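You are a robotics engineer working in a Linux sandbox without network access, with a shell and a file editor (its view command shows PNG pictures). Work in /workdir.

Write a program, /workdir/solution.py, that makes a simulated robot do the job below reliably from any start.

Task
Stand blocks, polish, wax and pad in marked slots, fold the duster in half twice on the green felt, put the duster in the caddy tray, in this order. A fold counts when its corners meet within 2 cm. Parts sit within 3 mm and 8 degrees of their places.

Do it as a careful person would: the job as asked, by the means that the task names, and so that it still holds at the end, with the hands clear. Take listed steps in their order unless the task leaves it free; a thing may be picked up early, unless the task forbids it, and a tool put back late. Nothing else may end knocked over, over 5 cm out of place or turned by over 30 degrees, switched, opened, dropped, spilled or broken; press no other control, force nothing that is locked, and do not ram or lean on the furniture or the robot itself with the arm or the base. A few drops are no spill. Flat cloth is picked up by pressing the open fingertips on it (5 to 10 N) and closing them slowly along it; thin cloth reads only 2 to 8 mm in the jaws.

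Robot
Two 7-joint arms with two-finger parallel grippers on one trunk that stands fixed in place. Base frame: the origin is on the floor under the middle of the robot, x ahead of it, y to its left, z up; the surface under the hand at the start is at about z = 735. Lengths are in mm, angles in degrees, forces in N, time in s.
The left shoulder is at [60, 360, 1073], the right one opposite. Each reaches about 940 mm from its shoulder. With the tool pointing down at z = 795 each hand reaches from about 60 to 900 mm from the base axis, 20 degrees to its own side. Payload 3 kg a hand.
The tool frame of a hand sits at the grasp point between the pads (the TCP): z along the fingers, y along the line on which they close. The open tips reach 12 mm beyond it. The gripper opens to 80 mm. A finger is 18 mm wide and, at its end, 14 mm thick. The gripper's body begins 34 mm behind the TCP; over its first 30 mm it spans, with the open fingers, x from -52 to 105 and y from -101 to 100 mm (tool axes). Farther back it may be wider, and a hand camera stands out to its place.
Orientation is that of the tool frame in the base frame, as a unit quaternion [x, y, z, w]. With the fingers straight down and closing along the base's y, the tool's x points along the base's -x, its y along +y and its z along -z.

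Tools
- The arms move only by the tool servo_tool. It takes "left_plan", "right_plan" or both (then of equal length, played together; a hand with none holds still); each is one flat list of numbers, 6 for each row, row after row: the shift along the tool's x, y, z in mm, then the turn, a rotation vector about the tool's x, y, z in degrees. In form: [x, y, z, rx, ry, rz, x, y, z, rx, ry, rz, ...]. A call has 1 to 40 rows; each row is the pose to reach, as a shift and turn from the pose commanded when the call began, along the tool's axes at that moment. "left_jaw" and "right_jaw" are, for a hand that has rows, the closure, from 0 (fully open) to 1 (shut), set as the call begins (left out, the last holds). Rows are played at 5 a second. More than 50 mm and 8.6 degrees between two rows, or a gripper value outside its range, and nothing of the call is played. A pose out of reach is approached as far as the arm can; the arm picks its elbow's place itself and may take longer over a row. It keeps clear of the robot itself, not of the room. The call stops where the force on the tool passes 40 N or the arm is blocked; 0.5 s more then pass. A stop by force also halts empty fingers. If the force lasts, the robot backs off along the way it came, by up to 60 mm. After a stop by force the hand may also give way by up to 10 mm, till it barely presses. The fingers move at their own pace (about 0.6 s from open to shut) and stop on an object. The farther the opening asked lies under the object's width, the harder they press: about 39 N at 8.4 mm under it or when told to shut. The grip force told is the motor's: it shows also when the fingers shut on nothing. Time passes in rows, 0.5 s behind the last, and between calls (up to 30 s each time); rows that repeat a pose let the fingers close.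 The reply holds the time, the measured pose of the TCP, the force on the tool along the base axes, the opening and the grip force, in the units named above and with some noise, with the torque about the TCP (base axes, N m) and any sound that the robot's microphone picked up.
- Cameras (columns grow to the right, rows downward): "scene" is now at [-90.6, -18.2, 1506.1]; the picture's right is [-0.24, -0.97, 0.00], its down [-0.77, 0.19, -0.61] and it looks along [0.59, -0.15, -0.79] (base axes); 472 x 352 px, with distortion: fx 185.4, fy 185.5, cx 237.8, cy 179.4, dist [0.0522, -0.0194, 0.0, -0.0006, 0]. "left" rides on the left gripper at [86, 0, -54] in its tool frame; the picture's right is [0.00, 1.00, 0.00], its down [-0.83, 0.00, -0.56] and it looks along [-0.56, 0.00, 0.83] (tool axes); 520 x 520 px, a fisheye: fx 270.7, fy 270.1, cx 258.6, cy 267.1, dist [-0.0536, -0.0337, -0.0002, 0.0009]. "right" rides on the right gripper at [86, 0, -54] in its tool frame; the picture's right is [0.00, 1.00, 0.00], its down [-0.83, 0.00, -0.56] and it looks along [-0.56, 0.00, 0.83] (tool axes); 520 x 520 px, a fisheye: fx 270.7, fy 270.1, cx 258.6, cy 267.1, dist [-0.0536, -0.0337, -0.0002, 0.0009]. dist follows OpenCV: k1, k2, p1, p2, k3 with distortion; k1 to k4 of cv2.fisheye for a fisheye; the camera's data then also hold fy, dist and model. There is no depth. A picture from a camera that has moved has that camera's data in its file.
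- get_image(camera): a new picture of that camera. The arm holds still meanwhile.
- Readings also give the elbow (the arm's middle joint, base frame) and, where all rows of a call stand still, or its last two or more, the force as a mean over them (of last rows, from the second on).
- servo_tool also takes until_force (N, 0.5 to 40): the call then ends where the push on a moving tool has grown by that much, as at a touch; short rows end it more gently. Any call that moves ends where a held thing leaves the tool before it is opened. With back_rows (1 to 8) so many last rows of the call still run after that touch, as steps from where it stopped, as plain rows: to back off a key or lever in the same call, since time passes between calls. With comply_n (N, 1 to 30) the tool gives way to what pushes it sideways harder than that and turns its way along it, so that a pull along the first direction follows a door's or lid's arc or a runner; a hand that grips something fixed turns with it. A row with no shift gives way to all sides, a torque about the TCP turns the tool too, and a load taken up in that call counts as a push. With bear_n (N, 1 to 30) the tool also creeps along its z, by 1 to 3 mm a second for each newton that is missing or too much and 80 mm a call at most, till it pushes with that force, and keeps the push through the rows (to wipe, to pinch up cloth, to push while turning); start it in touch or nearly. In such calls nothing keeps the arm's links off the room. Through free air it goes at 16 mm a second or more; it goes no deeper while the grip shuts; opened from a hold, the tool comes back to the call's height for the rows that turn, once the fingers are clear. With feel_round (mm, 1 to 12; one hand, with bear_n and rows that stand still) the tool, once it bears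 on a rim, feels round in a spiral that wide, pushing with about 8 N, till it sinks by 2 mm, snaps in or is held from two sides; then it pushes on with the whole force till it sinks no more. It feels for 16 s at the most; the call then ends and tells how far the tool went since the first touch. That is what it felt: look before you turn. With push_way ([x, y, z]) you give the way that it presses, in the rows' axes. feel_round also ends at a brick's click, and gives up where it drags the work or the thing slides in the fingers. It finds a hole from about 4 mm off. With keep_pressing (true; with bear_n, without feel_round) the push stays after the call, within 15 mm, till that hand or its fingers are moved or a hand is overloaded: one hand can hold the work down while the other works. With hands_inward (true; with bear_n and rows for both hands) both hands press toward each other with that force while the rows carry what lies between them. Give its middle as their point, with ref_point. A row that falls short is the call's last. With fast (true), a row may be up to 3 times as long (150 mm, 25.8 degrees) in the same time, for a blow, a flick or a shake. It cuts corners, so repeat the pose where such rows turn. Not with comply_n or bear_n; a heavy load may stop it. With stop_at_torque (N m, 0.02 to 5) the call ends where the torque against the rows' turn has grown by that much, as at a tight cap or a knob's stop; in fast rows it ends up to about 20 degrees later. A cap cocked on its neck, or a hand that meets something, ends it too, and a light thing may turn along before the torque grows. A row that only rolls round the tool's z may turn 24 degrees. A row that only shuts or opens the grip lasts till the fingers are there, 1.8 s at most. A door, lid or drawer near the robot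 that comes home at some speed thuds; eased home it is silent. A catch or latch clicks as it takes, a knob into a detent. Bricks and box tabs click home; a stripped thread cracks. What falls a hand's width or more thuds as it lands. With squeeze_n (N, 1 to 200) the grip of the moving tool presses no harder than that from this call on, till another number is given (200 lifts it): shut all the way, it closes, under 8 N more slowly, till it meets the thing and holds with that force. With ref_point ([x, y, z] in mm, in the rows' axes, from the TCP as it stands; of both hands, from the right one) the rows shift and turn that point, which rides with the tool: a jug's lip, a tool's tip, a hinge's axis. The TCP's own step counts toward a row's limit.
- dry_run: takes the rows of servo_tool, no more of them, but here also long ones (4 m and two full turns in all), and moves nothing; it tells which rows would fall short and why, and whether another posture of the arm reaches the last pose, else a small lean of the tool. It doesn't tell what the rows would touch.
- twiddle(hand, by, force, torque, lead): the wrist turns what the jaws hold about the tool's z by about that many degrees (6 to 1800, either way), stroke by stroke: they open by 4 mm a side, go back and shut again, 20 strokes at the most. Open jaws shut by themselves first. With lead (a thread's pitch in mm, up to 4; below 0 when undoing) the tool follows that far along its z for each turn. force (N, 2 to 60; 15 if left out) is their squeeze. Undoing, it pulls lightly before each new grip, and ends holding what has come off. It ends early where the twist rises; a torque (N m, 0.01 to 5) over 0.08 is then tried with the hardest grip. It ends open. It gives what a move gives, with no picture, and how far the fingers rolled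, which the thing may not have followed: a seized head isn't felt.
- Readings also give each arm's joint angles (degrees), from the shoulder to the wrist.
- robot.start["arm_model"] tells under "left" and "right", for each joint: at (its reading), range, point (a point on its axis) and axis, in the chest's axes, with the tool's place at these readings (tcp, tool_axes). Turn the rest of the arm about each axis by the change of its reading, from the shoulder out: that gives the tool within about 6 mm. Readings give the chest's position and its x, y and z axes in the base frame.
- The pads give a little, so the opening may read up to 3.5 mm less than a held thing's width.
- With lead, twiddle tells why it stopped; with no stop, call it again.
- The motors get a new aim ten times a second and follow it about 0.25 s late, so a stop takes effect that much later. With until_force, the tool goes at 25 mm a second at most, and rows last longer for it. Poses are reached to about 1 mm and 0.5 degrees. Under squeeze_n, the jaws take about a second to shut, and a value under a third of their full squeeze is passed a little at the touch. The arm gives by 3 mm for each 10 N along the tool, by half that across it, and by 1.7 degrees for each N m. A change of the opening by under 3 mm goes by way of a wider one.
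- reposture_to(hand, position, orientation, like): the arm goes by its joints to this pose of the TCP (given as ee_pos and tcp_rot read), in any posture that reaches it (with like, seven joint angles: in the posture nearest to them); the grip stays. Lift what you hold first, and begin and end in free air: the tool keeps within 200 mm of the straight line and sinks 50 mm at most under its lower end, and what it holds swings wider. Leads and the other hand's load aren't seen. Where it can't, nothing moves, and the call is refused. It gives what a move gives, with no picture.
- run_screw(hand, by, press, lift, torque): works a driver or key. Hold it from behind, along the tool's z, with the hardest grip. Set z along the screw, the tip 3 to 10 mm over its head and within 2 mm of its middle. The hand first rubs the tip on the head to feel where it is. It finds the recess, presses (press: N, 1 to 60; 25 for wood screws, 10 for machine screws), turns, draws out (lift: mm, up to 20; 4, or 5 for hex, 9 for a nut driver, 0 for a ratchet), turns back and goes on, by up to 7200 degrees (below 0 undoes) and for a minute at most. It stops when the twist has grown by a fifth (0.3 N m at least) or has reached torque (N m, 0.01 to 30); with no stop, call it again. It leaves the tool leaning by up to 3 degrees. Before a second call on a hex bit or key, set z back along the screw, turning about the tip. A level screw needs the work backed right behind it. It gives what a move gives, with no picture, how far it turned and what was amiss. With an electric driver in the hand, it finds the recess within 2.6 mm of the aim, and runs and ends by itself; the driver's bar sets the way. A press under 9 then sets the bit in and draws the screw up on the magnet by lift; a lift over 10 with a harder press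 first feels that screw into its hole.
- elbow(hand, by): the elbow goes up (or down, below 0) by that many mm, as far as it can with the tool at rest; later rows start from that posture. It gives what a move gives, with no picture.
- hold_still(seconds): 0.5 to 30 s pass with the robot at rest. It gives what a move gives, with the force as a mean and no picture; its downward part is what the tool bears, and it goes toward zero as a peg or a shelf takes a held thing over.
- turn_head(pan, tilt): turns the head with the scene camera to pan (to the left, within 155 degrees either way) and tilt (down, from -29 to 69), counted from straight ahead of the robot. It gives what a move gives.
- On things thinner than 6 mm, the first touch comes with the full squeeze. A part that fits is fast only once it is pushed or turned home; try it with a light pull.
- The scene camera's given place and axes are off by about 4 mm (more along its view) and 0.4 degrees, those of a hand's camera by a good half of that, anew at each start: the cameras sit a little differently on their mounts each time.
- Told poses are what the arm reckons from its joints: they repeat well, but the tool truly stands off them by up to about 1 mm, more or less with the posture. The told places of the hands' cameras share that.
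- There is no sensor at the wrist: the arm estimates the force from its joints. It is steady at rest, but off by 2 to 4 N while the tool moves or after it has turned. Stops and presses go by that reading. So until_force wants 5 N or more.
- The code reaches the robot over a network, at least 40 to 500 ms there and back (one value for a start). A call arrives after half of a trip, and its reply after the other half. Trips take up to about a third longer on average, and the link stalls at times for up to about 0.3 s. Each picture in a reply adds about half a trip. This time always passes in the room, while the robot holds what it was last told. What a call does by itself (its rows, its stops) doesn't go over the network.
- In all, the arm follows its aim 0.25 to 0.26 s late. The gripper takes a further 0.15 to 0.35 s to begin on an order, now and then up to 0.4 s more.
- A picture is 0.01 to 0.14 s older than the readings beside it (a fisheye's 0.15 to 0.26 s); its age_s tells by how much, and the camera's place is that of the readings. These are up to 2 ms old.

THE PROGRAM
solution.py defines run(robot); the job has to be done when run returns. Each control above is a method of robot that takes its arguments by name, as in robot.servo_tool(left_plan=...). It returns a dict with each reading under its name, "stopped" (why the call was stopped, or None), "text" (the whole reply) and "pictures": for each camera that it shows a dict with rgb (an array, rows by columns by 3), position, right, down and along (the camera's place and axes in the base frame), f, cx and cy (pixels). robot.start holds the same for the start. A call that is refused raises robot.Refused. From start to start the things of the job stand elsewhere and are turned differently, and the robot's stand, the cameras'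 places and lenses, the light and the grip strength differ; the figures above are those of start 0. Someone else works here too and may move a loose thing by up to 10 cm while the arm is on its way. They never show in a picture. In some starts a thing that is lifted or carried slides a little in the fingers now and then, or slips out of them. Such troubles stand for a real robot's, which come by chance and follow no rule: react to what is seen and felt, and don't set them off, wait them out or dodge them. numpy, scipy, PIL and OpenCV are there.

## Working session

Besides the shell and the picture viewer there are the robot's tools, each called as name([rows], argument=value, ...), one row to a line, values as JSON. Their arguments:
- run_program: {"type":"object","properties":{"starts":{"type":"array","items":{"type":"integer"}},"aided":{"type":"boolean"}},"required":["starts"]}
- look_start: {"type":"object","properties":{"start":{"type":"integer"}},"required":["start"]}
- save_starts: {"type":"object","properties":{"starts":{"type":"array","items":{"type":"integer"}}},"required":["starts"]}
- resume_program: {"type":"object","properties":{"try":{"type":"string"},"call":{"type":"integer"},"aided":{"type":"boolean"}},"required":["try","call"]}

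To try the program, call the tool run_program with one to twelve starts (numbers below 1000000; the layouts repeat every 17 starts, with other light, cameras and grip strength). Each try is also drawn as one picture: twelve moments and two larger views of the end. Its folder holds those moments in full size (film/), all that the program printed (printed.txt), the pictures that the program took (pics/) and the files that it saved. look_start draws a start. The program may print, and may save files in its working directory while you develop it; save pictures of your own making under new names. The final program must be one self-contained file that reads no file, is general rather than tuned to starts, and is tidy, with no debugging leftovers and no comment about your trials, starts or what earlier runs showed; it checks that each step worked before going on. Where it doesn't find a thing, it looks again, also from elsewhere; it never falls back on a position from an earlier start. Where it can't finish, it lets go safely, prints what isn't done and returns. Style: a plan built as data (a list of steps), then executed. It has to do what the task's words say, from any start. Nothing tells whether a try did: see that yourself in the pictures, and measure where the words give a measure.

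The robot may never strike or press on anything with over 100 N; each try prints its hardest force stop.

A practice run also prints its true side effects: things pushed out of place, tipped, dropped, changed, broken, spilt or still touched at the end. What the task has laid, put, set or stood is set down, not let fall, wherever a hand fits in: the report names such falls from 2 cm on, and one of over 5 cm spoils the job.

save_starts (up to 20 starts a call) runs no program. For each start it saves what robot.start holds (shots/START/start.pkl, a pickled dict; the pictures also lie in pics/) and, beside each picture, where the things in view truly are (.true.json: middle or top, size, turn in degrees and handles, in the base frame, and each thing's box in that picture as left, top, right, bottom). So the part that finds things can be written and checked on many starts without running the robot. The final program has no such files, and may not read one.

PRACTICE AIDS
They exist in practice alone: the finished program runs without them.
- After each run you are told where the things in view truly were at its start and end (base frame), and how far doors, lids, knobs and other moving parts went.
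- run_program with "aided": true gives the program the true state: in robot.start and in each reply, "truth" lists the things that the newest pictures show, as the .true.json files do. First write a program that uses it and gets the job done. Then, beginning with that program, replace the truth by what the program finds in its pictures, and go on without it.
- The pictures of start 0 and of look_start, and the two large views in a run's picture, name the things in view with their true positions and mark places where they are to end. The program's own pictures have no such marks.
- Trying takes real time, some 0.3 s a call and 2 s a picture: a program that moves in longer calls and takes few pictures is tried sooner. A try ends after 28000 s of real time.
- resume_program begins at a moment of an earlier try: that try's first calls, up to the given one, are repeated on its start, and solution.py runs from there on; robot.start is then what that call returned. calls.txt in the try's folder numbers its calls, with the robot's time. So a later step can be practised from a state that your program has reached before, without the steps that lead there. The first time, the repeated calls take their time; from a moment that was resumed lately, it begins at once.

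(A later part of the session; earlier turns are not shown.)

```bash
cd /workdir/dev; cat src/60_outline.py
```

```text
# ---------------------------------------------------------------- seeing the duster

DUSTER_SIDE = 294.0


def fit_line(points):
    """A point and the direction, from the first towards the last, of the line that most of the points lie on."""
    weights = np.ones(len(points))
    for scale in (12.0, 6.0, 3.0, 2.0, 2.0):
        middle = np.average(points, 0, weights)
        along = np.linalg.svd((points - middle) * np.sqrt(weights)[:, None], full_matrices=False)[2][0]
        weights = 1 / (1 + ((points - middle) @ across(along) / scale) ** 2) ** 2
    return middle, along * np.sign(along @ (points[-1] - points[0]))


def crossing(first, second):
    (start, along), (other, other_along) = first, second
    return start + along * ((other - start) @ across(other_along)) / (along @ across(other_along) + 1e-9)


@dataclass
class Corner:
    tip: np.ndarray
    apex: np.ndarray  # where its edges would meet
    inward: np.ndarray
    angle: float
    sharpness: float  # 1 where two straight edges meet in a point

    @property
    def likeness(self):
        """How much it looks like one of the cloth's own corners, from 0 to 1."""
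        return self.sharpness * ramp(self.angle, 135, 100) * ramp(self.angle, -10, 80)

    def edge(self, side):
        """The way of the edge that leaves it anticlockwise (side 1) or clockwise (side -1)."""
        return way(heading(self.inward) - side * self.angle / 2)


class Outline:
    """The duster's outline on the table, from pictures taken above it."""
    CELL = 2.0

    def __init__(self, views, spots, hidden_by=()):
        self.origin = spots[0, 0, :2]
        yellow, warmth = np.full((2, *spots.shape[:2]), np.inf)
        for view in views:
            pixels = view.project(spots)
            unseen = np.where(sample(view.clear_of(hidden_by), pixels) > 0.9, 0.0, np.inf)
            yellow = np.minimum(yellow, sample(view.colour("yellow"), pixels) + unseen)
            warmth = np.minimum(warmth, sample(view.rgb @ np.float32((1, 0, -1)), pixels) + unseen)
        seen = np.isfinite(yellow)
        self.shade = sample(views[-1].tones[..., 0], views[-1].project(spots))
        self.warmth = np.where(seen, warmth, 0.0).astype(np.float32)
        patches, _ = ndimage.label(ndimage.binary_opening(seen & (yellow > 0.5)))
        self.mask = ndimage.binary_fill_holes(patches == 1 + np.bincount(patches.ravel(), minlength=2)[1:].argmax())
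        self.points = spots[self.mask][:, :2]
        self.share = len(self.points) * (self.CELL / DUSTER_SIDE) ** 2
        self.is_whole = self.share > 0.1 and (ndimage.binary_dilation(self.mask, iterations=2) & ~seen).sum() < 25

    @cached_property
    def rim(self):
        """Points round the outline, anticlockwise and 2 mm apart, where the colour is halfway to the ground's."""
        def evened(ring):
            ring = ndimage.gaussian_filter1d(ring, 1.0, axis=0, mode="wrap")
            along = np.r_[0.0, np.cumsum(norm(np.diff(ring, axis=0)))]
            return np.column_stack([np.interp(np.arange(0, along[-1], 2.0), along, values) for values in ring.T])

        contours, _ = cv2.findContours(self.mask.astype(np.uint8), cv2.RETR_EXTERNAL, cv2.CHAIN_APPROX_NONE)
        rim = evened(self.origin + contours[0][:, 0, ::-1] * self.CELL)
        inward = across(unit(np.roll(rim, -3, 0) - np.roll(rim, 3, 0)))
        cuts = self.read(self.warmth, rim[:, None] + np.arange(-5.5, 6.0)[:, None] * inward[:, None])
        ground, cloth = cuts[:, :1], cuts[:, -1:]
        shifts = np.where(cloth[:, 0] > ground[:, 0] + 20, 6.0 - ramp(cuts, ground, cloth + 1e-3).sum(1), 0.0)
        return evened(rim + shifts[:, None] * inward)

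    def read(self, plan, points):
        return sample(plan, ((np.asarray(points)[..., :2] - self.origin) / self.CELL)[..., ::-1])

    @cached_property
    def depths(self):
        inside, outside = (ndimage.distance_transform_edt(mask) for mask in (self.mask, ~self.mask))
        return ((inside - outside) * self.CELL).astype(np.float32)

    def depth(self, points):
        """How far inside the outline the points lie; below 0 outside it."""
        return self.read(self.depths, points)

    @cached_property
    def creases(self):
        """How sharply the shade changes at each spot of the cloth, from 0 to 1."""
        steepness = ndimage.gaussian_gradient_magnitude(self.shade, 0.8) / self.CELL
        return (ramp(steepness, 0.004, 0.03) * (self.depths > 6)).astype(np.float32)

    def corner_at(self, index):
        edges = [fit_line(np.take(self.rim, index + side * np.arange(4, 24), 0, mode="wrap")) for side in (1, -1)]
        (_, ahead), (_, behind) = edges
        angle, point = (heading(behind) - heading(ahead)) % 360, crossing(*edges)
        blunt = norm(point - self.rim[index]) * np.sin(np.radians(angle / 2))
        tip = point if blunt < 4.0 else self.rim[index]
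        return Corner(tip, point, way(heading(ahead) + angle / 2), angle, ramp(blunt, 11, 3))

    @cached_property
    def corners(self):
        def angles(reach):
            ahead, behind = (np.roll(self.rim, side * reach, 0) - self.rim for side in (-1, 1))
            return np.degrees(np.arctan2((across(ahead) * behind).sum(1), (ahead * behind).sum(1))) % 360

        if self.share < 0.05:
            return []
        blunt = (angles(7) + angles(20)) / 2
        tips = (blunt == ndimage.minimum_filter1d(blunt, 25, mode="wrap")) & (blunt < 148)
        return [self.corner_at(index) for index in np.flatnonzero(tips | (blunt == blunt.min()))]

    def quad(self, facing):
        """The four corners that span the largest area, anticlockwise from the side that looks most towards facing."""
        def area(corners):
            tips = np.array([corner.tip for corner in corners])
            return (across(tips) * np.roll(tips, -1, 0)).sum()

        corners = max(itertools.combinations_with_replacement(self.corners, 4), key=area)
        first = max(range(4), key=lambda i: across(unit(corners[i].tip - corners[i - 3].tip)) @ way(facing))
        return corners[first:] + corners[:first]

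    def on_rim(self, point):
        """The point, moved square to the outline till it lies on it."""
        nearest = norm(self.rim - point).argmin()
        middle, along = fit_line(np.take(self.rim, nearest + np.arange(-14, 15), 0, mode="wrap"))
        return middle + along * ((point - middle) @ along)

    def is_straight(self, start, end, within=13.0):
        return abs(self.depth(np.linspace(start, end, 30))).max() < within

    def near_sides(self):
        """The left and the right corner of each straight side that both arms can get at and may be an edge."""
        return [(left, right) for left, right in itertools.permutations(self.corners, 2)
                if 262 < norm(right.tip - left.tip) < 315 and -162 < heading(right.tip - left.tip) < -25
                and self.is_straight(left.tip, right.tip, 28.0)
                and self.depth([(left.tip + right.tip) / 2 + 70 * across(unit(right.tip - left.tip))])[0] > 10]

    @cached_property
    def near_edge(self):
        return self.quad(180)[:2]

    def rung(self, distance):
        """The points of the left and the right side that lie so far from the corners of the near edge."""
        ends = []
        for corner, onward in zip(self.near_edge, (-1, 1)):
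            side = np.roll(self.rim, -norm(self.rim - corner.tip).argmin(), 0)[::onward]
            point = side[(norm(side - corner.apex) > distance).argmax()]
            ends.append(corner.apex + unit(point - corner.apex) * distance)
        return np.array(ends)

    @property
    def is_flat(self):
        """Whether the cloth lies open, but for a narrow hem at its far edge."""
        left, right = self.near_edge
        widths = [norm(np.subtract(*self.rung(distance))) for distance in (35, 80, 145, 190, 225)]
        return (self.share > 0.74 and max(abs(left.angle - 90), abs(right.angle - 90)) < 22
                and self.is_straight(*np.linspace(left.apex, right.apex, 11)[[1, -2]])
                and all(abs(width - DUSTER_SIDE) < 14 for width in widths))

    def is_rectangle(self, width, length, filled):
        """Whether the smallest rectangle round it has sides within these ranges and is filled by that share."""
        if self.share < 0.1:
            return False
        short, long = sorted(cv2.minAreaRect(self.rim.astype(np.float32))[1])
        return (width[0] < short < width[1] and length[0] < long < length[1]
                and self.share * DUSTER_SIDE ** 2 > filled * short * long)

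    @property
    def is_halved(self):
        return self.is_rectangle((138, 155), (285, 309), 0.92)

    def is_quartered(self, slack=0.0):
        sides = (140 - slack, 158 + slack)
        return self.is_rectangle(sides, sides, 0.955 - slack / 250)

    def right_edge(self):
        """The middle of the right edge, and its heading away from the robot."""
        first, second = (corner.tip for corner in self.quad(-90)[:2])
        return self.on_rim((first + second) / 2), heading(second - first)
```

```bash
cd /workdir/dev; cat src/40_arms.py; cat dbg.py; cat x_c.py; cat x_e.py; cat mk.sh
```

```text
# ---------------------------------------------------------------- the arms

HANDS = ("left", "right")
SIDE = {"left": 1.0, "right": -1.0}
OTHER = {"left": "right", "right": "left"}
SHOULDER = {hand: np.array([60.0, 360.0 * SIDE[hand], 1073.0]) for hand in HANDS}
CAMERA = np.array([86.0, 0.0, -54.0])
FINGERS_DOWN = np.diag([-1.0, 1.0, -1.0])
TIP = 12.5
FULLY_OPEN = 80.0
TRAVEL_Z = TABLE_Z + 135.0


def tool_pose(place, yaw=0.0, pitch=0.0):
    """Fingers down, the camera looking towards yaw; pitch leans the hand that way, which lifts the camera."""
    return Pose(np.array(place, float), spin(yaw) @ FINGERS_DOWN @ turn((0.0, pitch, 0.0)))


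def camera_pose(eye, yaw=0.0, pitch=0.0):
    """The tool's pose that brings its camera to eye."""
    return tool_pose(eye, yaw, pitch) @ Pose(-CAMERA, np.eye(3))


def easy_yaw(hand, place):
    """The yaw in the middle of the wrist's range."""
    return heading(place - SHOULDER[hand]) - 45.0 * SIDE[hand]


def yaw_of(hand, pose):
    """The tool's yaw, counted the way round that the wrist can go."""
    easy = easy_yaw(hand, pose.place)
    return easy + wrap(heading(pose.axes[:, 1]) - 90.0 - easy)


def stretch(hand, pose):
    """How far the wrist is from the shoulder."""
    flange = pose((0.0, 0.0, -207.0)) - SHOULDER[hand]
    return norm(flange - 88.0 * unit(flange - (flange @ pose.axes[:, 2]) * pose.axes[:, 2]))


def in_reach(hand, pose):
    return 210 < stretch(hand, pose) < 692 and abs(yaw_of(hand, pose) - easy_yaw(hand, pose.place)) < 152


def hand_boxes(opening):
    """The hand's shape in the tool's frame: the lowest and the highest corner of each of its boxes."""
    half = opening / 2
    return [((-9.5, -half - 14, -34), (9.5, half + 14, TIP)), ((-11, -half - 20, -34), (11, half + 20, -5)),
            ((-12, -half - 27, -34), (12, half + 27, -12)), ((-23, -102, -110), (23, 102, -34)),
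            ((-50, -20, -110), (0, 20, -42)), ((0, -20, -90), (92, 20, -46)), ((0, -20, -90), (105, 20, -58)),
            ((-50, -95, -250), (50, 95, -105))]


@cache
def hand_points(opening):
    return np.vstack([list(itertools.product(*(np.linspace(a, b, int((b - a) / gap) + 2)
                                               for a, b, gap in zip(low, high, (16, 16, 80)))))
                      for low, high in hand_boxes(opening)])


def hand_clearance(pose, opening, points):
    """The least distance between the points and a hand at the pose."""
    local = pose.inverse(points)
    return min(box_distance(local, *box).min(initial=100.0) for box in hand_boxes(opening))


def line(start, end, step=40.0, twist=8.0):
    """Poses from just after start to end, at most step and twist apart."""
    count = max(norm(end.place - start.place) / step, norm(turn_vector(start.axes.T @ end.axes)) / twist, 1)
    return [start.towards(end, share) for share in np.linspace(0, 1, int(np.ceil(count)) + 1)[1:]]


def swing(hand, start, end, step=40.0):
    """Like line, but turning the way round that the wrist can go."""
    first, last = yaw_of(hand, start), yaw_of(hand, end)
    unturned = Pose(end.place, spin(first - last) @ end.axes)
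    lean = norm(turn_vector(start.axes.T @ unturned.axes))
    count = int(np.ceil(max(norm(end.place - start.place) / step, (abs(last - first) + lean) / 8.2, 1)))
    return [start.towards(unturned, share).nudged(np.r_[np.zeros(5), (last - first) * share])
            for share in np.linspace(0, 1, count + 1)[1:]]


class Arms:
    """Moves the hands by poses in the base frame and keeps the latest readings."""
    ROWS = 40

    def __init__(self, robot):
        self.robot = robot
        self.readings = dict(robot.start)
        self.mount_error = {hand: np.zeros(6) for hand in HANDS}

    def pose(self, hand):
        return Pose(np.array(self.readings[f"{hand}_ee_pos"], float),
                    Rotation.from_quat(self.readings[f"{hand}_tcp_rot"]).as_matrix())

    def opening(self, hand):
        return float(self.readings[f"{hand}_width"])

    def view(self, camera, reply):
        picture = reply["pictures"][camera]
        if camera not in HANDS:
            return View(picture)
        return View(picture, self.pose(camera), self.opening(camera), self.mount_error[camera])

    def look(self, camera):
        return self.view(camera, self.robot.get_image(camera=camera))

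    def servo(self, **order):
        """One call of the servo. Gives why it stopped early or was refused, or None."""
        try:
            reply = self.robot.servo_tool(**order)
        except self.robot.Refused as refusal:
            return str(refusal)
        self.readings.update(reply)
        return reply["stopped"]

    def follow(self, paths, opening=None, **options):
        """Plays a list of poses for each given hand, all in the same time. Gives why it stopped early, or None."""
        paths = {hand: line(self.pose(hand), path[0], 48.0, 8.4) + path[1:] for hand, path in paths.items()}
        count = max(map(len, paths.values()))
        paths = {hand: self.spread([self.pose(hand), *path], count) for hand, path in paths.items()}
        for first in range(0, count, self.ROWS):
            order = dict(options)
            for hand, path in paths.items():
                order[f"{hand}_plan"] = self.rows(*path[first:first + 1 + self.ROWS])
                if opening is not None:
                    order[f"{hand}_jaw"] = float(np.clip(1 - opening / FULLY_OPEN, 0.0, 1.0))
            stopped = self.servo(**order)
            if stopped:
                return stopped
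        return None

    @staticmethod
    def rows(start, *path):
        return [float(n) for row in map(start.inverse.__matmul__, path) for n in (*row.place, *turn_vector(row.axes))]

    def can_reach(self, hand, goal):
        path = self.spread([self.pose(hand), *swing(hand, self.pose(hand), goal)], 12)
        return "every row is in reach" in self.robot.dry_run(**{f"{hand}_plan": self.rows(*path)})["text"]

    @staticmethod
    def spread(path, count):
        """The same path in count steps."""
        marks = np.linspace(0, len(path) - 1, count + 1)[:-1]
        return [path[int(mark)].towards(path[int(mark) + 1], mark % 1) for mark in marks] + path[-1:]

    def move(self, goals, step=40.0, opening=None, **options):
        """Moves each given hand straight to its goal and lets it come to rest."""
        paths = {hand: swing(hand, self.pose(hand), goal, step) for hand, goal in goals.items()}
        count = max(map(len, paths.values()))
        return self.follow({hand: self.spread([self.pose(hand), *path], count)[1:] + path[-1:]
                            for hand, path in paths.items()}, opening, **options)

    def travel(self, goals, opening=None):
        """Takes empty hands to their goals, first rising clear of everything on the table."""
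        low = {hand: self.pose(hand).at_height(TRAVEL_Z) for hand in goals if self.pose(hand).place[2] < TRAVEL_Z - 5}
        if low:
            self.move(low)
        for _ in range(2):
            self.move(goals, 45.0, opening)
            short = [hand for hand, goal in goals.items() if not self.is_at(hand, goal)]
            if not short:
                return True
            for hand in short:
                self.unwind(hand)
        return False

    def is_at(self, hand, goal):
        off = goal.inverse @ self.pose(hand)
        return norm(off.place) < 8.0 and norm(turn_vector(off.axes)) < 3.0

    def touch(self, hand, goal, force=7.0, step=5.0):
        """Moves slowly towards the goal; tells whether the hand met something on the way."""
        return bool(self.follow({hand: line(self.pose(hand), goal, step)}, until_force=force))

    def grip(self, hands, opening, rows=1, **options):
        return self.follow({hand: [self.pose(hand)] * rows for hand in hands}, opening, **options)

    def let_go(self, hand):
        """Sets down whatever the jaws hold, opens them and lifts the hand clear. Gives the height of the release."""
        if self.opening(hand) > 0.8 and self.readings[f"{hand}_grip_force"] > 2.0:
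            self.touch(hand, self.pose(hand).at_height(TABLE_Z + TIP), 6.0)
            self.grip([hand], self.opening(hand) + 22.0)
        height = self.pose(hand).place[2]
        self.move({hand: self.pose(hand).at_height(max(height, TRAVEL_Z))}, 20.0)
        return height

    def trim(self, hand, goal):
        """Brings the hand to the goal as nearly as its joints allow."""
        for _ in range(5):
            self.move({hand: goal}, 10.0)
            off = self.pose(hand).place - goal.place
            if norm(off[:2]) < 0.3 and abs(off[2]) < 1.0:
                return

    def unwind(self, hand, goal=None):
        """Brings an empty arm back into its plain posture, elbow up, high over the table."""
        if self.pose(hand).place[2] < TABLE_Z + 240:
            self.move({hand: self.pose(hand).at_height(TABLE_Z + 270)})
        goal = goal or tool_pose(at(SHOULDER[hand] + (400, 0, 0), TABLE_Z + 290))
        try:
            self.readings.update(self.robot.reposture_to(
                hand=hand, position=goal.place.tolist(), like=[0, -15, 0, 140, 0, 55, 0],
                orientation=Rotation.from_matrix(goal.axes).as_quat().tolist()))
        except self.robot.Refused as refusal:
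            print(f"The {hand} arm keeps its posture: {refusal}")

    def ease(self, hand, goal=None):
        """Unwinds an empty arm if its upper arm has rolled far."""
        if abs(self.readings[f"{hand}_joint angles"][2]) > 48.0:
            self.unwind(hand, goal)

    def park(self, *hands):
        """Takes hands to their own sides, out of each other's way and clear of the work."""
        goals = {hand: tool_pose((420.0, 540.0 * SIDE[hand], TABLE_Z + 270)) for hand in hands}
        away = {hand: goal for hand, goal in goals.items() if not self.is_at(hand, goal)}
        if away:
            self.travel(away)

    def make_room_for(self, hand):
        if self.pose(OTHER[hand]).place[1] * SIDE[hand] > (-250.0 if hand == "left" else -500.0):
            self.park(OTHER[hand])
        self.ease(hand)

# ---- development only
import pickle as _pk, time as _tm, sys as _sys
np.set_printoptions(suppress=True, precision=1, linewidth=200)
_T0 = _tm.time(); _S = dict(n=0, calls=0, truth={}, arms=None)
def _log(*a):
    print('[%d %.0fs w%.0f]' % (_S['calls'], _S['arms'].readings['time'] if _S['arms'] else 0, _tm.time() - _T0), *a, file=_LOG); _LOG.flush()
_LOG = open('log.txt', 'w')
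def _note(rep):
    _S['calls'] += 1
    for t in rep.get('truth') or []: _S['truth'][t['name']] = t
def _look(self, camera):
    rep = self.robot.get_image(camera=camera); _note(rep); _S['arms'] = self
    who = _sys._getframe(1).f_code.co_name
    d = {k: v for k, v in self.readings.items() if k not in ('pictures', 'arm_model', 'text')}; d.update(rep)
    if camera in HANDS: d['fix'] = self.mount_error[camera]
    _pk.dump(d, open('p%03d_%s_%s.pkl' % (_S['calls'], camera, who.strip('<>')), 'wb'))
    return self.view(camera, rep)
Arms.look = _look
def _servo(self, **order):
    rep = self.robot.servo_tool(**order); _note(rep); _S['arms'] = self
    self.readings.update(rep)
    extra = [l for l in rep['text'].split('\n') if any(w in l for w in ('sound', 'heard', 'short', 'felt', 'slid')) and not l.startswith('stopped')]
    if rep['stopped'] or extra:
        hs = [h for h in HANDS if h + '_plan' in order]
        _log('   stop:', (rep['stopped'] or '').split('; the commanded')[0].replace('the force on the tool changed by as much as was asked', 'touch').replace('the held thing left the tool','LEFT').replace('stopped in ','').replace('the force on the tool passed its limit at','force').replace(' (the readings are from after the stop)',''), [e[:200] for e in extra], *['%s %.1f/%.0fN' % (self.pose(h).place.round(), self.opening(h), self.readings[h+'_grip_force']) for h in hs], *([np.round(self.readings[h+'_joint angles']).astype(int) for h in HANDS] if 'as was asked' not in (rep['stopped'] or '') else []))
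    return rep['stopped']
Arms.servo = _servo
def _fmt(v):
    if isinstance(v, Part): return v.name
    if isinstance(v, Pose): return 'P(%s %s)' % (v.place, turn_vector(v.axes))
    if isinstance(v, Grasp): i = v.hold.inverse; return 'G(%s w%.0f %s foot %s up %s)' % (v.hand, v.width, v.final, i.place, np.degrees(i.axes[:2, 2]))
    if isinstance(v, View): return 'V'
    if isinstance(v, (tuple, list)): return '(' + ', '.join(map(_fmt, v[:8])) + ')'
    if isinstance(v, dict): return '{' + ', '.join('%s: %s' % (_fmt(a), _fmt(b)) for a, b in v.items()) + '}'
    if isinstance(v, np.ndarray): return str(v).replace('\n', '') if v.size < 14 else 'arr'
    if isinstance(v, float): return '%.2f' % v
    return str(v)[:200]
def _tr(part):
    t = next((t for n, t in _S['truth'].items() if part.name.split()[0] in n.split() and 'foot_top_z' in t), None)
    return t and 'TRUE %s yaw %s tilt %s' % (t['centre'], t['yaw'], t['tilt'])
def _trace(cls, name, after=None):
    f = getattr(cls, name)
    def g(self, *a, **k):
        r = f(self, *a, **k)
        if name in ('unwind', 'can_reach'): _S['calls'] += 1
        try: _log(name, _fmt(a), '->', _fmt(r), after(self, *a) if after else '')
        except Exception as e: _log(name, 'tracer', repr(e))
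        return r
    setattr(cls, name, g)
_pp = lambda s, p, *a: '%s %s' % (_fmt(s.poses.get(p)), _tr(p))
_trace(Arms, 'unwind', lambda s, h, *a: s.readings[h + '_joint angles'])
_trace(Bench, 'measure_caddy', lambda s: _fmt((s.felt, s.caddy, s.arms.mount_error['right'])))
for _n in ('search', 'hunt'): _trace(Bench, _n, lambda s, p, *a: _tr(p))
_trace(Stander, 'nudge', lambda s, p: _tr(p))
for _n in ('recheck', 'check_seated', 'tell_ends'): _trace(Bench, _n, _pp)
_trace(Bench, 'survey')
_trace(Arms, 'can_reach')
_trace(Bench, 'track_caddy', lambda s, *a: _fmt(s.caddy))
for _n in ('pick', 'measure_hold', 'try_slot', 'set_aside', 'carry'): _trace(Stander, _n, lambda s, p, *a: _tr(p))

# cloth tracing and experiment helpers
def D(): return _S['truth']['duster']
def OC(): return np.array(D()['own_corners'],float)
def dl(tag):
    if 'duster' not in _S['truth']: return _log(tag)
    d=D(); c=OC(); _log(tag,'open',d['lies_open'],'top',d['top_z'],str(c.astype(int).tolist()).replace(' ',''),' '.join('%d%d:%d'%(j,i,norm(c[i]-c[j])) for i in range(4) for j in range(i)))
def F(arms,h): return np.array(arms.readings[h+'_contact_force'])
def jaws(arms,hs=HANDS): return [(arms.opening(h),arms.readings[h+'_grip_force']) for h in hs]
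def setup(robot,felt=(514,-106),err=(3.552, 0.589, -1.928, -0.099, 0.0, 0.281)):
    arms=Arms(robot); b=Bench(arms); _S['arms']=arms
    b.felt=Pose(at(felt,FELT_Z),np.eye(3)); b.caddy=Pose(at(np.add(felt,(28,-330)),Caddy.TOP_Z),np.eye(3))
    b.slots=dict(zip([p.name for p in PARTS],Caddy.SLOTS+[h for h,_ in Caddy.HOLES])); b.poses={p:b.seat(p) for p in PARTS}
    arms.mount_error["right"]=np.array(err)
    return arms,b,Folder(arms,b)
_flook=Folder.outline
def overview(self,*a,**k):
    o=_flook(self,*a,**k); dl('look %.2f'%o.share)
    if o.share>.1:
        t=np.array([c.tip for c in o.quad(180)])
        _log('  ',' '.join('(%d,%d)a%d/%.1f'%(*c.tip,c.angle,c.likeness) for c in o.corners),'sides',norm(t-np.roll(t,-1,0)).round(),[(a.tip.astype(int),b.tip.astype(int)) for a,b in o.near_sides()],'FLAT' if o.is_flat else '')
    return o
Folder.outline=overview
def _t2(cls,name,after):
    f=getattr(cls,name)
    def g(self,*a,**k):
        r=f(self,*a,**k); _log(name,_fmt(r),after(self,*a)); return r
    setattr(cls,name,g)
_t2(ClothHands,'shut',lambda s,t,*a:(jaws(s.arms,t),[s.arms.pose(h).place.round() for h in t]))
_t2(ClothHands,'tauten',lambda s,*a:jaws(s.arms))
_t2(Folder,'hang_up',lambda s,*a:'span %d'%s.hands.span()[1])
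_t2(ClothHands,'lay',lambda s,*a:jaws(s.arms))
_t2(Bench,'measure_caddy',lambda s:('ERR',s.felt.place[:2].round().tolist(),s.arms.mount_error['right'].round(3).tolist()))
_print=print
def print(*a,**k):
    if k: return _print(*a,**k)
    _log('>>',*a)
    if not str(a[0]).startswith('Done'): _print(*a)
def _see(f,t):
    if _S.get('see'): f.arms.look(_S['see']); dl(t); _log('    ',jaws(f.arms),[float(f.arms.pose(h).place[2]) for h in HANDS])
_t2(ClothHands,'reach',lambda s,t,*a:[F(s.arms,h) for h in t])
_look0=Folder.look
def _guard(self,*a):
    if self.arms.readings['time']-_S.setdefault('t0',self.arms.readings['time'])>_S.get('limit',800): raise TimeoutError('cloth time limit')
    return _look0(self,*a)
Folder.look=_guard

def _watch(name):
    f=getattr(Folder,name)
    def g(self,*a,**k):
        _S['see']='right'
        try: return f(self,*a,**k)
        finally: _S['see']=None
    setattr(Folder,name,g)
_watch('put_away')
def _after(name):
    f=getattr(ClothHands,name)
    def g(self,*a,**k):
        r=f(self,*a,**k)
        if _S.get('see'):
            _S['see']='right' if self.arms.pose('right').place[2]<950 else 'left'; _see(self,'after '+name)
        return r
    setattr(ClothHands,name,g)
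for _n in ('shut',): _after(_n)
_t2(ClothHands,'carry_along',lambda s,*a:'')
_S['limit']=620
def _tools(o,centre,roll):
    l,r=o.near_edge; along=unit(r.apex-l.apex); out={}
    for h,c in zip(HANDS,(l,r)):
        p=o.on_rim(c.apex+45*SIDE[h]*along)-19*SIDE[h]*along+centre*across(along)
        t=tool_pose(at(p,0.),heading(along*SIDE[h]))
        out[h]=Pose(t.place,turn(at(along,0.)*roll)@t.axes)
    return out
def _pinch(f,tools,opening,widths,press=6.,lift=4.):
    arms,hands=f.arms,f.hands
    ClothHands.OPENING=opening; hands.reach(tools,5.); ClothHands.OPENING=44.
    arms.grip(HANDS,None,5,bear_n=press+1); arms.look('right')
    for w in widths:
        arms.grip(HANDS,w,bear_n=press+1); _log('  w',w,jaws(arms),[float(arms.pose(h).place[2]) for h in HANDS])
    arms.look('right'); arms.look('left')
    arms.move({h:arms.pose(h).shifted(lift*UP) for h in HANDS}); hands.shut(HANDS)
    arms.move({h:arms.pose(h).shifted(25*UP) for h in HANDS},10); arms.look('right'); arms.look('left'); dl('lifted'); _log(jaws(arms))
    return all(map(hands.holds,HANDS))
def run(robot):
    arms,b,f=setup(robot,(464,-60),[0.206, 0.777, -1.511, -0.072, 0.09, 0.065]); hands=f.hands
    ClothHands.holds=lambda s,h,thickest=16.: 0.3<s.arms.opening(h)<thickest
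    for name,centre,roll,opening,widths in (('V2',14,3.,36,(30,23,16,11)),('V1',17,0.,28,(22,15,9))):
        o=f.look(f.floor(0,0)); _log('VARIANT',name)
        if _pinch(f,_tools(o,centre,roll),opening,widths): f.lay_by_edge()
        else: hands.release(HANDS)
    o=f.look(f.floor(0,0)); _log('VARIANT R1')
    if hands.pinch(_tools(o,32,0)):
        m,gap,axis=hands.span()
        hands.carry(hand_pair(m+(80,0,0),FELT_Z+170,gap,axis)); hands.carry(hand_pair(np.array((735.,0)),FELT_Z+295,gap),20.)
        for x,z,st in ((735,282,15),(665,233,10),(440,37,12),(455,18,4)): hands.carry(hand_pair(np.array((x,0.)),FELT_Z+z,gap),st)
        arms.look('right'); arms.grip(HANDS,None,5,bear_n=5); arms.grip(HANDS,12,bear_n=5)
        for w,d in ((28,16),(44,30)): arms.follow({h:line(arms.pose(h),arms.pose(h).shifted((-d,0,0)),5) for h in HANDS},w,bear_n=5)
        arms.look('right')
        arms.move({h:arms.pose(h).shifted(30*UP) for h in HANDS},10)
    else: hands.release(HANDS)
    f.look(f.floor(0,0))
#!/bin/bash
# mk.sh [extra files]: builds ../solution.py from src/ plus development extras
cd /workdir/dev; python3 - "$@" <<'PY'
import glob, sys
s = '\n\n\n'.join(open(f).read().strip('\n') for f in sorted(glob.glob('src/*.py')) + sys.argv[1:] + (['tail.py'] if sys.argv[1:] else [])) + '\n'
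compile(s, 'solution.py', 'exec'); open('../solution.py', 'w').write(s); print(s.count('\n'), 'lines')
PY
date
```

```bash
cd /workdir/dev; diff src_096/65_duster.py src/65_duster.py | head -250; cat sm.py cl.py pics.py show.sh
```

```text
17c17
<         return np.array([min(self.spot(95, 0)[0], 600.0) + x, y])
---
>         return np.array([min(self.spot(112, 0)[0], 600.0) + x, y])
49,51c49,51
<         """Lays the duster out by the corners of an edge till it lies flat. Where none shows, it is hung out first."""
<         passes = drift = 0
<         for _ in range(30):
---
>         """Lays the duster out by the corners of an edge till it lies flat. Where none shows, one is brought out first."""
>         passes = 0
>         for _ in range(20):
53c53
<             if outline.is_flat and not drift:
---
>             if outline.is_flat and passes:
55,62c55,59
<             worthwhile = outline.is_flat or passes < (6 if outline.share > 0.65 else 2)
<             tools = self.best_of(self.edge_pinches(outline)) if worthwhile else {}
<             passes = passes + 1 if tools else 0
<             if not tools:
<                 self.hang_out(outline)
<             elif self.take(tools):
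<                 drift = 0 if outline.is_flat else outline.tidier_side(*(tools[hand].place[:2] for hand in HANDS))
<                 self.lay_by_edge(drift)
---
>             tools = self.best_of(self.edge_pinches(outline)) if outline.share > 0.55 and passes < 3 else {}
>             passes = passes + 1 if tools else 1
>             if self.take(tools) if tools else self.bring_out_edge(outline):
>                 self.lay_by_edge()
>             self.set_down()
65,78c62,63
<     def hang_out(self, outline):
<         """Hung up by its rim and laid down, the cloth trails a corner. Stretched by that, it trails an edge."""
<         tools = self.best_of(self.rim_pinches(outline))
<         for hand in tools:
<             self.stand_by(OTHER[hand])
<         if not self.take(tools):
<             return
<         trail = self.draw_out()
<         for holder in self.hands.holders():
<             outline = self.look_past(holder)
<             if outline.share > 0.1 and self.take(self.best_of(self.corner_pinches(outline, holder, trail))):
<                 self.lay_across()
<             else:
<                 self.set_down()
---
>     def bring_out_edge(self, outline):
>         """Gets the hands to the two corners of an edge, and tells whether that worked.
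80,96c65,80
<     def edge_pinches(self, outline):
<         """Merits and tools for both hands: the ends of a near side."""
<         for corners in outline.near_sides():
<             side = corners[1].tip - corners[0].tip
<             left, right = (self.end_pinch(outline, hand, corner.tip, unit(side)) for hand, corner in zip(HANDS, corners))
<             merit = sum(corner.likeness for corner in corners) - abs(norm(side) - DUSTER_SIDE) / 40 - unit(side)[1]
<             if left and right and norm(left["left"].place - right["right"].place) > 135:
<                 yield merit, left | right
< 
<     def end_pinch(self, outline, hand, tip, along):
<         """The hand's tool at its end of a side, as far out as it has room and both fingers find cloth."""
<         inset = grid(np.arange(28, 102, 4), np.arange(4, 54, 4)).reshape(-1, 2)
<         spots = tip + inset @ [along * SIDE[hand], across(along)]
<         outer, inner = (outline.depth(spots + side * across(along)) for side in (-27, 27))
<         costs = inset[:, 0] + 4 * abs(outer - 5) + 4 * np.maximum(20 - inner, 0) + 20 * self.missed(spots)
<         return self.best_of((-cost, {hand: hand_pair(spot, 0.0, 0.0, heading(along))[hand]})
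<                             for spot, cost in zip(spots, costs) if cost < 150)
---
>         Hung up by its rim and laid down, the cloth trails a corner. Stretched by that, it trails the next one.
>         """
>         tools = self.best_of(self.rim_pinches(outline))
>         if not tools:
>             return False
>         (hand,) = tools
>         keeper = OTHER[hand]
>         self.stand_by(keeper)
>         return (self.take(tools) and self.draw_out(hand) and self.take_corner(keeper, self.trailing_pinches)
>                 and self.lay_across(hand) and self.take_corner(hand, self.next_pinches))
> 
>     def take_corner(self, hand, pinches):
>         """The free hand takes a corner of the cloth that the other one holds. Tells whether that worked."""
>         holder = OTHER[hand]
>         return any(self.take(self.best_of(pinches(self.look_past(holder), hand, self.arms.pose(holder).place[:2])))
>                    for _ in range(2))
99c83
<         """Merits and tools for one hand: smooth places by the rim, away from its corners.
---
>         """Merits and tools for one hand: smooth places by the rim.
101c85,86
<         On a cloth that lies smooth both fingers stand well inside the rim, where they take the upper layer only.
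---
>         On a cloth that lies smooth they are a hand's width from a corner, and both fingers stand well inside the rim,
>         where they take the upper layer only.
109c94
<                      + smooth * min(norm(tips - point).min(), 140) / 50 - point[0] / 150 - self.missed(tool.place[:2]))
---
>                      - smooth * abs(norm(tips - point).min() - 85) / 25 - point[0] / 150 - self.missed(tool.place[:2]))
112,121c97,128
<     def corner_pinches(self, outline, holder, trail):
<         """Merits and tools for the free hand: corners that trail, about a side's length from the holder or more."""
<         for corner, depth in itertools.product(outline.corners, (40.0, 50.0, 60.0, 70.0)):
<             place = corner.inside(depth)
<             to_holder = self.arms.pose(holder).place[:2] - place
<             tool = tool_pose(at(place, 0.0), heading(to_holder))
<             overhang = -min(*outline.depth(tool([(0, -30, 0), (0, 30, 0)])), 0.0)
<             cost = 0.4 * abs(norm(to_holder) - 230) + 0.5 * depth + 2.5 * overhang - corner.tip @ trail
<             if norm(to_holder) > 165:
<                 yield corner.likeness - cost / 40 - self.missed(place), {OTHER[holder]: tool}
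---
>     def trailing_pinches(self, outline, hand, held):
>         """Merits and tools for the hand: the corners farthest from where the cloth is held, by their far edge."""
>         for corner in outline.corners:
>             distance, side = norm(corner.tip - held), -SIDE[hand]
>             if distance > 215:
>                 for merit, tools in self.end_pinches(outline, hand, corner.tip, corner.edge(side), side):
>                     yield merit + 40 * corner.likeness + distance, tools
> 
>     def next_pinches(self, outline, hand, held):
>         """Merits and tools for the hand: corners whose near edge runs to the corner that is held."""
>         for corner in outline.corners:
>             to_held, along = held - corner.tip, corner.edge(SIDE[hand])
>             if 190 < norm(to_held) < 320 and along @ unit(to_held) > 0.8:
>                 for merit, tools in self.end_pinches(outline, hand, corner.tip, along, SIDE[hand]):
>                     yield merit + 80 * corner.likeness - abs(norm(to_held) - 266), tools
> 
>     def edge_pinches(self, outline):
>         """Merits and tools for both hands: the corners of a near side."""
>         for left, right in outline.near_sides():
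>             along = unit(right.tip - left.tip)
>             ends = [self.best_of(self.end_pinches(outline, hand, corner.tip, along * SIDE[hand], SIDE[hand]))
>                     for hand, corner in zip(HANDS, (left, right))]
>             if all(ends):
>                 yield left.likeness + right.likeness - along[1], ends[0] | ends[1]
> 
>     def end_pinches(self, outline, hand, tip, along, side):
>         """Merits and tools by the tip of an edge, which has the cloth on its left (side 1) or its right (side -1)."""
>         inset, inward = grid(np.arange(26, 44, 4), np.arange(12, 54, 4)).reshape(-1, 2), side * across(along)
>         spots = tip + inset @ [along, inward]
>         outer, inner = (outline.depth(spots + finger * inward) for finger in (-27, 27))
>         costs = inset[:, 0] + 4 * abs(outer - 5) + 4 * np.maximum(14 - inner, 0) + 20 * self.missed(spots)
>         return [(-cost, {hand: tool_pose(at(spot, 0.0), heading(along))}) for spot, cost in zip(spots, costs) if cost < 130]
145,146c152,153
<     def lay_out(self, ends, towards, gap, drop, drift=0.0):
<         """Lays down the cloth that hangs from both hands, along a heading and drifting left, and drags it to the ends."""
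---
>     def lay_out(self, end, towards, gap, drop):
>         """Lays down the cloth that hangs from both hands, drawing it along a heading till they are at the end."""
148,153c155
<             course = way(towards) + drift / (drop + 35) * way(towards + 90)
<             return hand_pair(ends[0] + (distance - drop - 35) * course, z, gap, towards - 90)
< 
<         hands = self.hands
<         if hands.lay(tools_at, drop) and all(hands.carry(hand_pair(end, FELT_Z + 19, gap, towards - 90)) for end in ends[1:]):
<             hands.release(HANDS, 30 * way(towards))
---
>             return hand_pair(end + (distance - drop - 35) * way(towards), z, gap, towards - 90)
155,174c157
<     def lay_across(self):
<         """Lays down the cloth that the hands hold across it, aslant, so that a trailing edge faces the robot."""
<         middle, towards = self.floor(40, -50), -25.0
<         hung = self.hang_up()
<         if hung:
<             self.lay_out([middle], towards, self.hands.span()[1] + 18.0, 240.0)
<         self.set_down()
<         if hung:
<             self.open_up(Pose(at(middle + 22 * way(towards), FELT_Z), spin(towards)))
< 
<     def open_up(self, fold):
<         """If the cloth lies doubled like a triangle, turns its upper half over the fold, the y axis of that frame."""
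<         outline = self.look(self.floor(0, 0))
<         corner = min(fold.inverse(at(outline.rim, FELT_Z)), key=lambda point: point[0])
<         radius = min(-corner[0] - 72, 125)
<         route = [fold @ tool_pose((onward * radius, corner[1] + 8, 19 + rise * radius), 90)
<                  for onward, rise in ((-1, 0), (-0.6, 0.55), (0.1, 0.75), (0.8, 0.45), (1.05, 0))]
<         if 0.33 < outline.share < 0.53 and radius > 85 and self.take(self.best_of([(0, {"right": route[0]})])):
<             self.hands.carry_along("right", route[1:])
<             self.hands.release(["right"])
---
>         return self.hands.lay(tools_at, drop)
176,177c159,170
<     def lay_by_edge(self, side):
<         """Lays the cloth down taut, drifting to its tidier side, which draws out a flap on the other one.
---
>     def lay_across(self, hand):
>         """Lays down the cloth that the hands hold across it. That hand lets go and draws back the upper half."""
>         fold = Pose(at(self.floor(40, -40 * SIDE[hand]), FELT_Z), spin(-25 * SIDE[hand]))
>         if not (self.hang_up() and self.lay_out(fold.place[:2], -25 * SIDE[hand], self.hands.span()[1] + 18.0, 240.0)):
>             return False
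>         self.hands.release([hand], 30 * fold.axes[:2, 0])
>         self.draw_back(hand, fold)
>         return True
> 
>     def draw_back(self, hand, fold):
>         start, end = (fold @ tool_pose((x, 25 * SIDE[hand], 0), -90 * SIDE[hand]) for x in (-105, 30))
>         self.hands.stroke(hand, start, end.place - start.place)
179,180c172,174
<         If much of the held edge hangs over, the tidier side is also turned towards the robot.
<         """
---
>     def lay_by_edge(self):
>         """Lays the cloth down taut and drags it on a little, which draws out what is tucked under its trailing edge."""
>         hands = self.hands
182,187c176,178
<             gap = self.hands.tauten()
<             if gap < 215 and side:
<                 self.lay_out([self.floor(65, 15 + 85 * side)], 28.0 * side, gap, 270.0, 110.0 * side)
<             else:
<                 self.lay_out([self.floor(75, 85 * side), self.floor(125, 0)], 0.0, gap, 270.0, 195.0 * side)
<         self.set_down()
---
>             gap = hands.tauten()
>             if self.lay_out(self.floor(75, 0), 0.0, gap, 270.0) and hands.carry(hand_pair(self.floor(125, 0), FELT_Z + 19, gap)):
>                 hands.release(HANDS, (30, 0))
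189,190c180,181
<     def draw_out(self):
<         """Hangs up the cloth by the hand that holds it and lays it out long. Gives the way that it trails."""
---
>     def draw_out(self, hand):
>         """Hangs up the cloth by the hand that holds it and lays it out long. Tells whether the hand kept hold."""
192,193c183
<         hand = hands.holders()[0]
<         start, towards = (((470.0, self.spot(0, -65)[1]), 90.0) if hand == "left" else (self.spot(-150, 150), -43.0))
---
>         start, towards = (self.floor(-85, self.spot(0, -65)[1]), 90.0) if hand == "left" else (self.spot(-150, 150), -43.0)
199,202c189
<         if not (hands.carry({hand: lifted}, 20.0) and hands.carry(tools_at(0, FELT_Z + 410), 25.0)
<                 and hands.lay(tools_at, 375.0)):
<             hands.release([hand])
<         return -way(towards)
---
>         return hands.carry({hand: lifted}, 20.0) and hands.carry(tools_at(0, FELT_Z + 410), 25.0) and hands.lay(tools_at, 375.0)
217c204
<                 self.draw_out()
---
>                 self.draw_out(hand)
#!/usr/bin/env python3
"""sm.py RUN: short summary of each start"""
import sys,glob,re
for d in sorted(glob.glob('/workdir/runs/%s_*'%sys.argv[1]),key=lambda d:int(d.split('start')[1])):
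    L=open(d+'/log.txt').read().split('\n'); out=[]; last=''; sides=''; cloth=False
    for l in L:
        m=re.match(r'\[(\d+) (\d+)s w(\d+)\] (.*)',l)
        if not m: continue
        n,t,w,x=m.groups()
        if x.startswith('look'): cloth=True; last=' '.join(re.findall(r'\d\d:(\d+)',x))
        if 'sides' in x: sides=re.sub(r'[. ]+',' ',x.split('sides')[1].split(']')[0].strip(' ['))
        if x.startswith('shut'): out.append('j'+'/'.join(re.findall(r'\(([\d.]+), [\d.]+\)',x)))
        if x.startswith('tauten'): out.append('t%d'%float(x.split()[1]))
        if x.startswith('carry_along'): out.append('~' if 'True' in x else '~FAIL')
        if x.startswith('lay False'): out.append('LAYFAIL')
        if 'stop:' in x and 'touch' not in x:
            out.append(('slip' if 'LEFT' in x else 'meet' if 'would meet' in x else 'reach' if 'out of reach' in x else 'FORCE' if 'force' in x else 'stop')+'@'+n)
        if x.startswith('>> Done'):
            k=x.split()
            if 'fold' in x or 'tray' in x: out.append('%s@%s<%s|%s>'%('F2' if 'again' in x else 'F1' if 'fold' in x else 'TRAY',n,last,sides))
            elif 'pad' in x: out.append('PARTS@%s(%ss)'%(n,t))
            elif 'spread' in x: out.append('FLAT@'+n)
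        elif x.startswith('>>'): out.append('!@%s %s<%s|%s>'%(n,x[3:].split(':')[-1][:50],last,sides))
        if 'Traceback' in x: out.append('CRASH@'+n)
    print(d.split('/')[-1],'%ss w%s:'%(t,w),' '.join(out))
#!/usr/bin/env python3
"""cl.py RUN [px] [max per start] [starts..]: one row of cloth looks for each start"""
import sys,glob,os,re; sys.path.insert(0,'/workdir/dev')
from lib import *
px=int(sys.argv[2]) if len(sys.argv)>2 else 150; n=int(sys.argv[3]) if len(sys.argv)>3 else 9; ims=[]
for d in sorted(glob.glob('/workdir/runs/%s_*'%sys.argv[1]),key=lambda d:int(d.split('start')[1])):
    s=d.split('start')[1]
    if sys.argv[4:] and s not in sys.argv[4:]: continue
    L=[l for l in open(d+'/log.txt') if re.search(r'\] (look |shut|lay|carry_along)',l)]
    ns=[int(l[1:].split()[0]) for l,m in zip(L,L[1:]+['']) if '] look' in l and '] look' not in m]
    row=[thumb(glob.glob(d+'/p%03d_*'%k)[0],px,215,'%s:%d'%(s,k)) for k in ns]
    ims+=row+[np.zeros((px,px,3),np.uint8)]*(-len(row)%n)
save('/tmp/m.png',tile(ims,n))
#!/usr/bin/env python3
"""pics.py RUN px cols half start:call ..."""
import sys,glob; sys.path.insert(0,'/workdir/dev')
from lib import *
run,px,n,half=sys.argv[1],*map(int,sys.argv[2:5]); ims=[]
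for a in sys.argv[5:]:
    s,ks=a.split(':')
    for k in ks.split(','): ims.append(thumb(glob.glob('/workdir/runs/%s_start%s/p%03d_*'%(run,s,int(k)))[0],px,half,s+':'+k))
save('/tmp/m.png',tile(ims,n))
#!/bin/bash
# show.sh RUN [px] [cols]: log + montage
cd /workdir/runs/$1*; date +%T; cut -c1-220 log.txt | grep -v "touch \[\]\|reach True\|force 40\|)a[0-9]" | sed -E 's/ [0-9]+s w[0-9]+\]/]/; s/array//g'
python3 - "${2:-340}" "${3:-4}" "${HALF:-190}" p*.pkl <<'P'
import sys; sys.path.insert(0,'/workdir/dev')
from lib import *
px,cols,half=map(int,sys.argv[1:4]); save('/tmp/m.png',tile([thumb(f,px,half) for f in sys.argv[4:]],cols))
P
tail -1 calls.txt
```

```bash
cd /workdir/dev; cat t20.py; cat lib.py | head -70; cat tail.py; cat mock3.py; ls ../runs | grep "^09[5-7]" | tr '\n' ' '
```

```text
import sys,glob; sys.path.insert(0,'/workdir/dev')
from lib import *
class A: pass
ims=[]
for a in sys.argv[2:]:
    s,ks=a.split(':')
    for k in ks.split(','):
        f=glob.glob('/workdir/runs/%s_start%s/p%03d_*'%(sys.argv[1],s,int(k)))[0]; r=rd(f); o,C,t=outl(f)
        hand=next(iter(r['pictures'])); held=np.array(r[OTHER[hand]+'_ee_pos'][:2])
        F=Folder.__new__(Folder); F.misses=[]
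        c=sorted(F.trailing_pinches(o,hand,held),key=lambda c:-c[0])
        im=thumb(f,316,235,s+':'+k); cc=np.array(t['centre'][:2])
        if c:
            tool=c[0][1][hand]; print(s,k,round(c[0][0]),tool.place.round(),round(yaw_of(hand,tool)),in_reach(hand,tool.at_height(750)),round(norm((tool.place-SHOULDER[hand])[:2])))
            for sg in (-1,1):
                q=tool([(x,sg*y,0) for x,y in ((-9,22),(9,22),(9,36),(-9,36))])[:,:2]
                cv2.polylines(im,[((235-(q-cc))/470*315)[:,::-1].round().astype(np.int32)],True,(0,0,255))
        ims.append(im)
save('/tmp/m.png',tile(ims,6))
import glob as _g
for _f in sorted(_g.glob('/workdir/dev/src/*.py')): exec(compile(open(_f).read(), _f, 'exec'))
from data import *
from vis import save, tile
np.set_printoptions(suppress=True, precision=2, linewidth=200)
def mkview(rep, cam=None, fix=np.zeros(6)):
    cam = cam or next(iter(rep['pictures']))
    if cam == 'scene': return View(rep['pictures'][cam])
    p = rep['pictures'][cam]
    if cam + '_ee_pos' in rep:
        return View(p, Pose(np.array(rep[cam + '_ee_pos']), Rotation.from_quat(rep[cam + '_tcp_rot']).as_matrix()), rep[cam + '_width'], rep.get('fix', fix))
    A = np.array([p['right'], p['down'], p['along']]).T @ np.array([[0, 1, 0], [-.8269, 0, -.5623], [-.5623, 0, .8269]])
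    return View(p, Pose(p['position'] - A @ [85.2, 0.2, -54.4], A), rep.get('w', 80), fix)
def draw(view, pts, im=None, col=(255, 0, 255), k=2):
    im = cv2.resize(view.rgb, None, fx=k, fy=k, interpolation=cv2.INTER_CUBIC) if im is None else im
    for u, v in view.project(pts): cv2.circle(im, (int(round((u + .5) * k - .5)), int(round((v + .5) * k - .5))), 1, col, -1)
    return im
def thumb(f,px=340,half=190,tag=None):
    r=rd(f); v=mkview(r); t=truth(r).get('duster') if r.get('truth') else None
    if 'view_from' in f:
        c=np.array(t['centre'][:2]) if t else v.eye.place[:2]+(20,0)
        g=np.linspace(half,-half,px); im=sample(v.rgb,v.project(at(c+grid(g,g),FELT_Z+3))).copy()
        for i,k in enumerate(t['own_corners'] if t else []):
            k=np.array(k); k=v.eye.place+(k-v.eye.place)*(FELT_Z+3-v.eye.place[2])/(k[2]-v.eye.place[2])
            q=((half-(k[:2]-c))/(2*half)*(px-1))[::-1].round().astype(int); cv2.circle(im,tuple(map(int,q)),2,(255,0,0),-1); cv2.putText(im,str(i),(int(q[0])+4,int(q[1])),0,.4,(255,0,0))
    elif '_see' in f: im=cv2.resize(v.rgb[250:450,160:360],(px,px),interpolation=cv2.INTER_CUBIC)
    elif 'scene' in f: im=cv2.resize(v.rgb[70:250,110:290],(px,px),interpolation=cv2.INTER_CUBIC)
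    else: im=cv2.resize(v.rgb[100:500,100:500],(px,px),interpolation=cv2.INTER_AREA)
    cv2.putText(im,tag or f.split('/')[-1][1:4],(2,11),0,.42,(255,255,255)); return im
def outl(f):
    r=rd(f); v=mkview(r); t=truth(r).get('duster'); c=np.array(t['centre'][:2]) if t else v.eye.place[:2]
    z=745 if t and c[1]<-330 else FELT_Z+2
    o=Outline([v],at(c+grid(np.arange(-300,300,2),np.arange(-300,300,2)),z))
    C=np.array(t['own_corners'],float) if t else None
    return o,C,t
def gaps(C): return sorted(int(round(norm(C[i]-C[j]))) for i in range(4) for j in range(i))
_run = run
def run(robot):
    import traceback
    try: _run(robot)
    except Exception as e:
        _log(traceback.format_exc()); print('CRASH', repr(e)[:200], traceback.extract_tb(e.__traceback__)[-1][1:3])
"""smoke test: replays stored pictures against a kinematic stand-in for the robot, to catch crashes in the cloth stage"""
import sys,glob,os,pickle,numpy as np,re
os.makedirs('/tmp/mock',exist_ok=True); os.chdir('/tmp/mock')
exec(compile(open('/workdir/solution.py').read(),'solution.py','exec'))
d='/workdir/runs/058_start45/'
def P(n): return pickle.load(open(glob.glob(d+'p%03d_*'%n)[0],'rb'))
class R:
    class Refused(Exception): pass
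    def __init__(s,seq): s.seq=list(seq); s.start=P(174); s.r=dict(s.start); s.r.pop('pictures'); s.r.update(stopped=None,text=''); s.last=174; s.rng=np.random.default_rng(int(sys.argv[1]))
    def get_image(s,camera):
        if sys._getframe(2).f_code.co_name!='_see': s.last=s.seq.pop(0) if s.seq else s.rng.choice([174,190,211,234,255,282])
        r=P(s.last); return dict(pictures={camera:next(iter(r['pictures'].values()))},truth=r['truth'],rr=r)
    def servo_tool(s,**o):
        for h in HANDS:
            if h+'_plan' in o:
                rows=np.reshape(o[h+'_plan'],(-1,6)); assert len(rows)<=40
                ps=[Pose(np.zeros(3),np.eye(3))]+[Pose(r[:3],turn(r[3:])) for r in rows]
                for a,b in zip(ps,ps[1:]): assert norm(b.place-a.place)<=50 and norm(turn_vector(a.axes.T@b.axes))<=8.6,(o.keys(),rows)
                p=Pose(np.array(s.r[h+'_ee_pos']),Rotation.from_quat(s.r[h+'_tcp_rot']).as_matrix())@ps[len(ps)//3 if 'until_force' in o else -1]
                s.r[h+'_ee_pos']=p.place; s.r[h+'_tcp_rot']=Rotation.from_matrix(p.axes).as_quat()
                if h+'_jaw' in o: s.r[h+'_width']=80*(1-o[h+'_jaw']) or s.rng.choice([0,2.,7.],p=[.15,.75,.1])
        s.r['time']+=.1; return dict(s.r)
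    def reposture_to(s,hand,position,orientation,like): s.r.update({hand+'_ee_pos':position,hand+'_tcp_rot':orientation}); return dict(s.r)
    def dry_run(s,**o): return dict(text='every row is in reach')
r=R([174,174,190,211,234,234,255,255,282]); r.r['right_joint angles'][2]=90
def _v(self,camera,rep):
    q=rep['rr']; c=next(iter(q['pictures'])); return View(q['pictures'][c],Pose(np.array(q[c+'_ee_pos']),Rotation.from_quat(q[c+'_tcp_rot']).as_matrix()),80.,q['fix'])
Arms.view=_v
r.seq=[234]*60; run(r); _print(open('log.txt').read()[-500:])
095_start65 095_start66 095_start67 095_start68 095_start69 095_start70 095_start71 095_start72 095_start73 095_start74 096_start75 096_start76 096_start77 096_start78 096_start79 096_start80 096_start81 096_start82 096_start83 096_start84 097_start76 097_start78 097_start79 097_start81 097_start82 097_start83 097_start84 097_start85 
```

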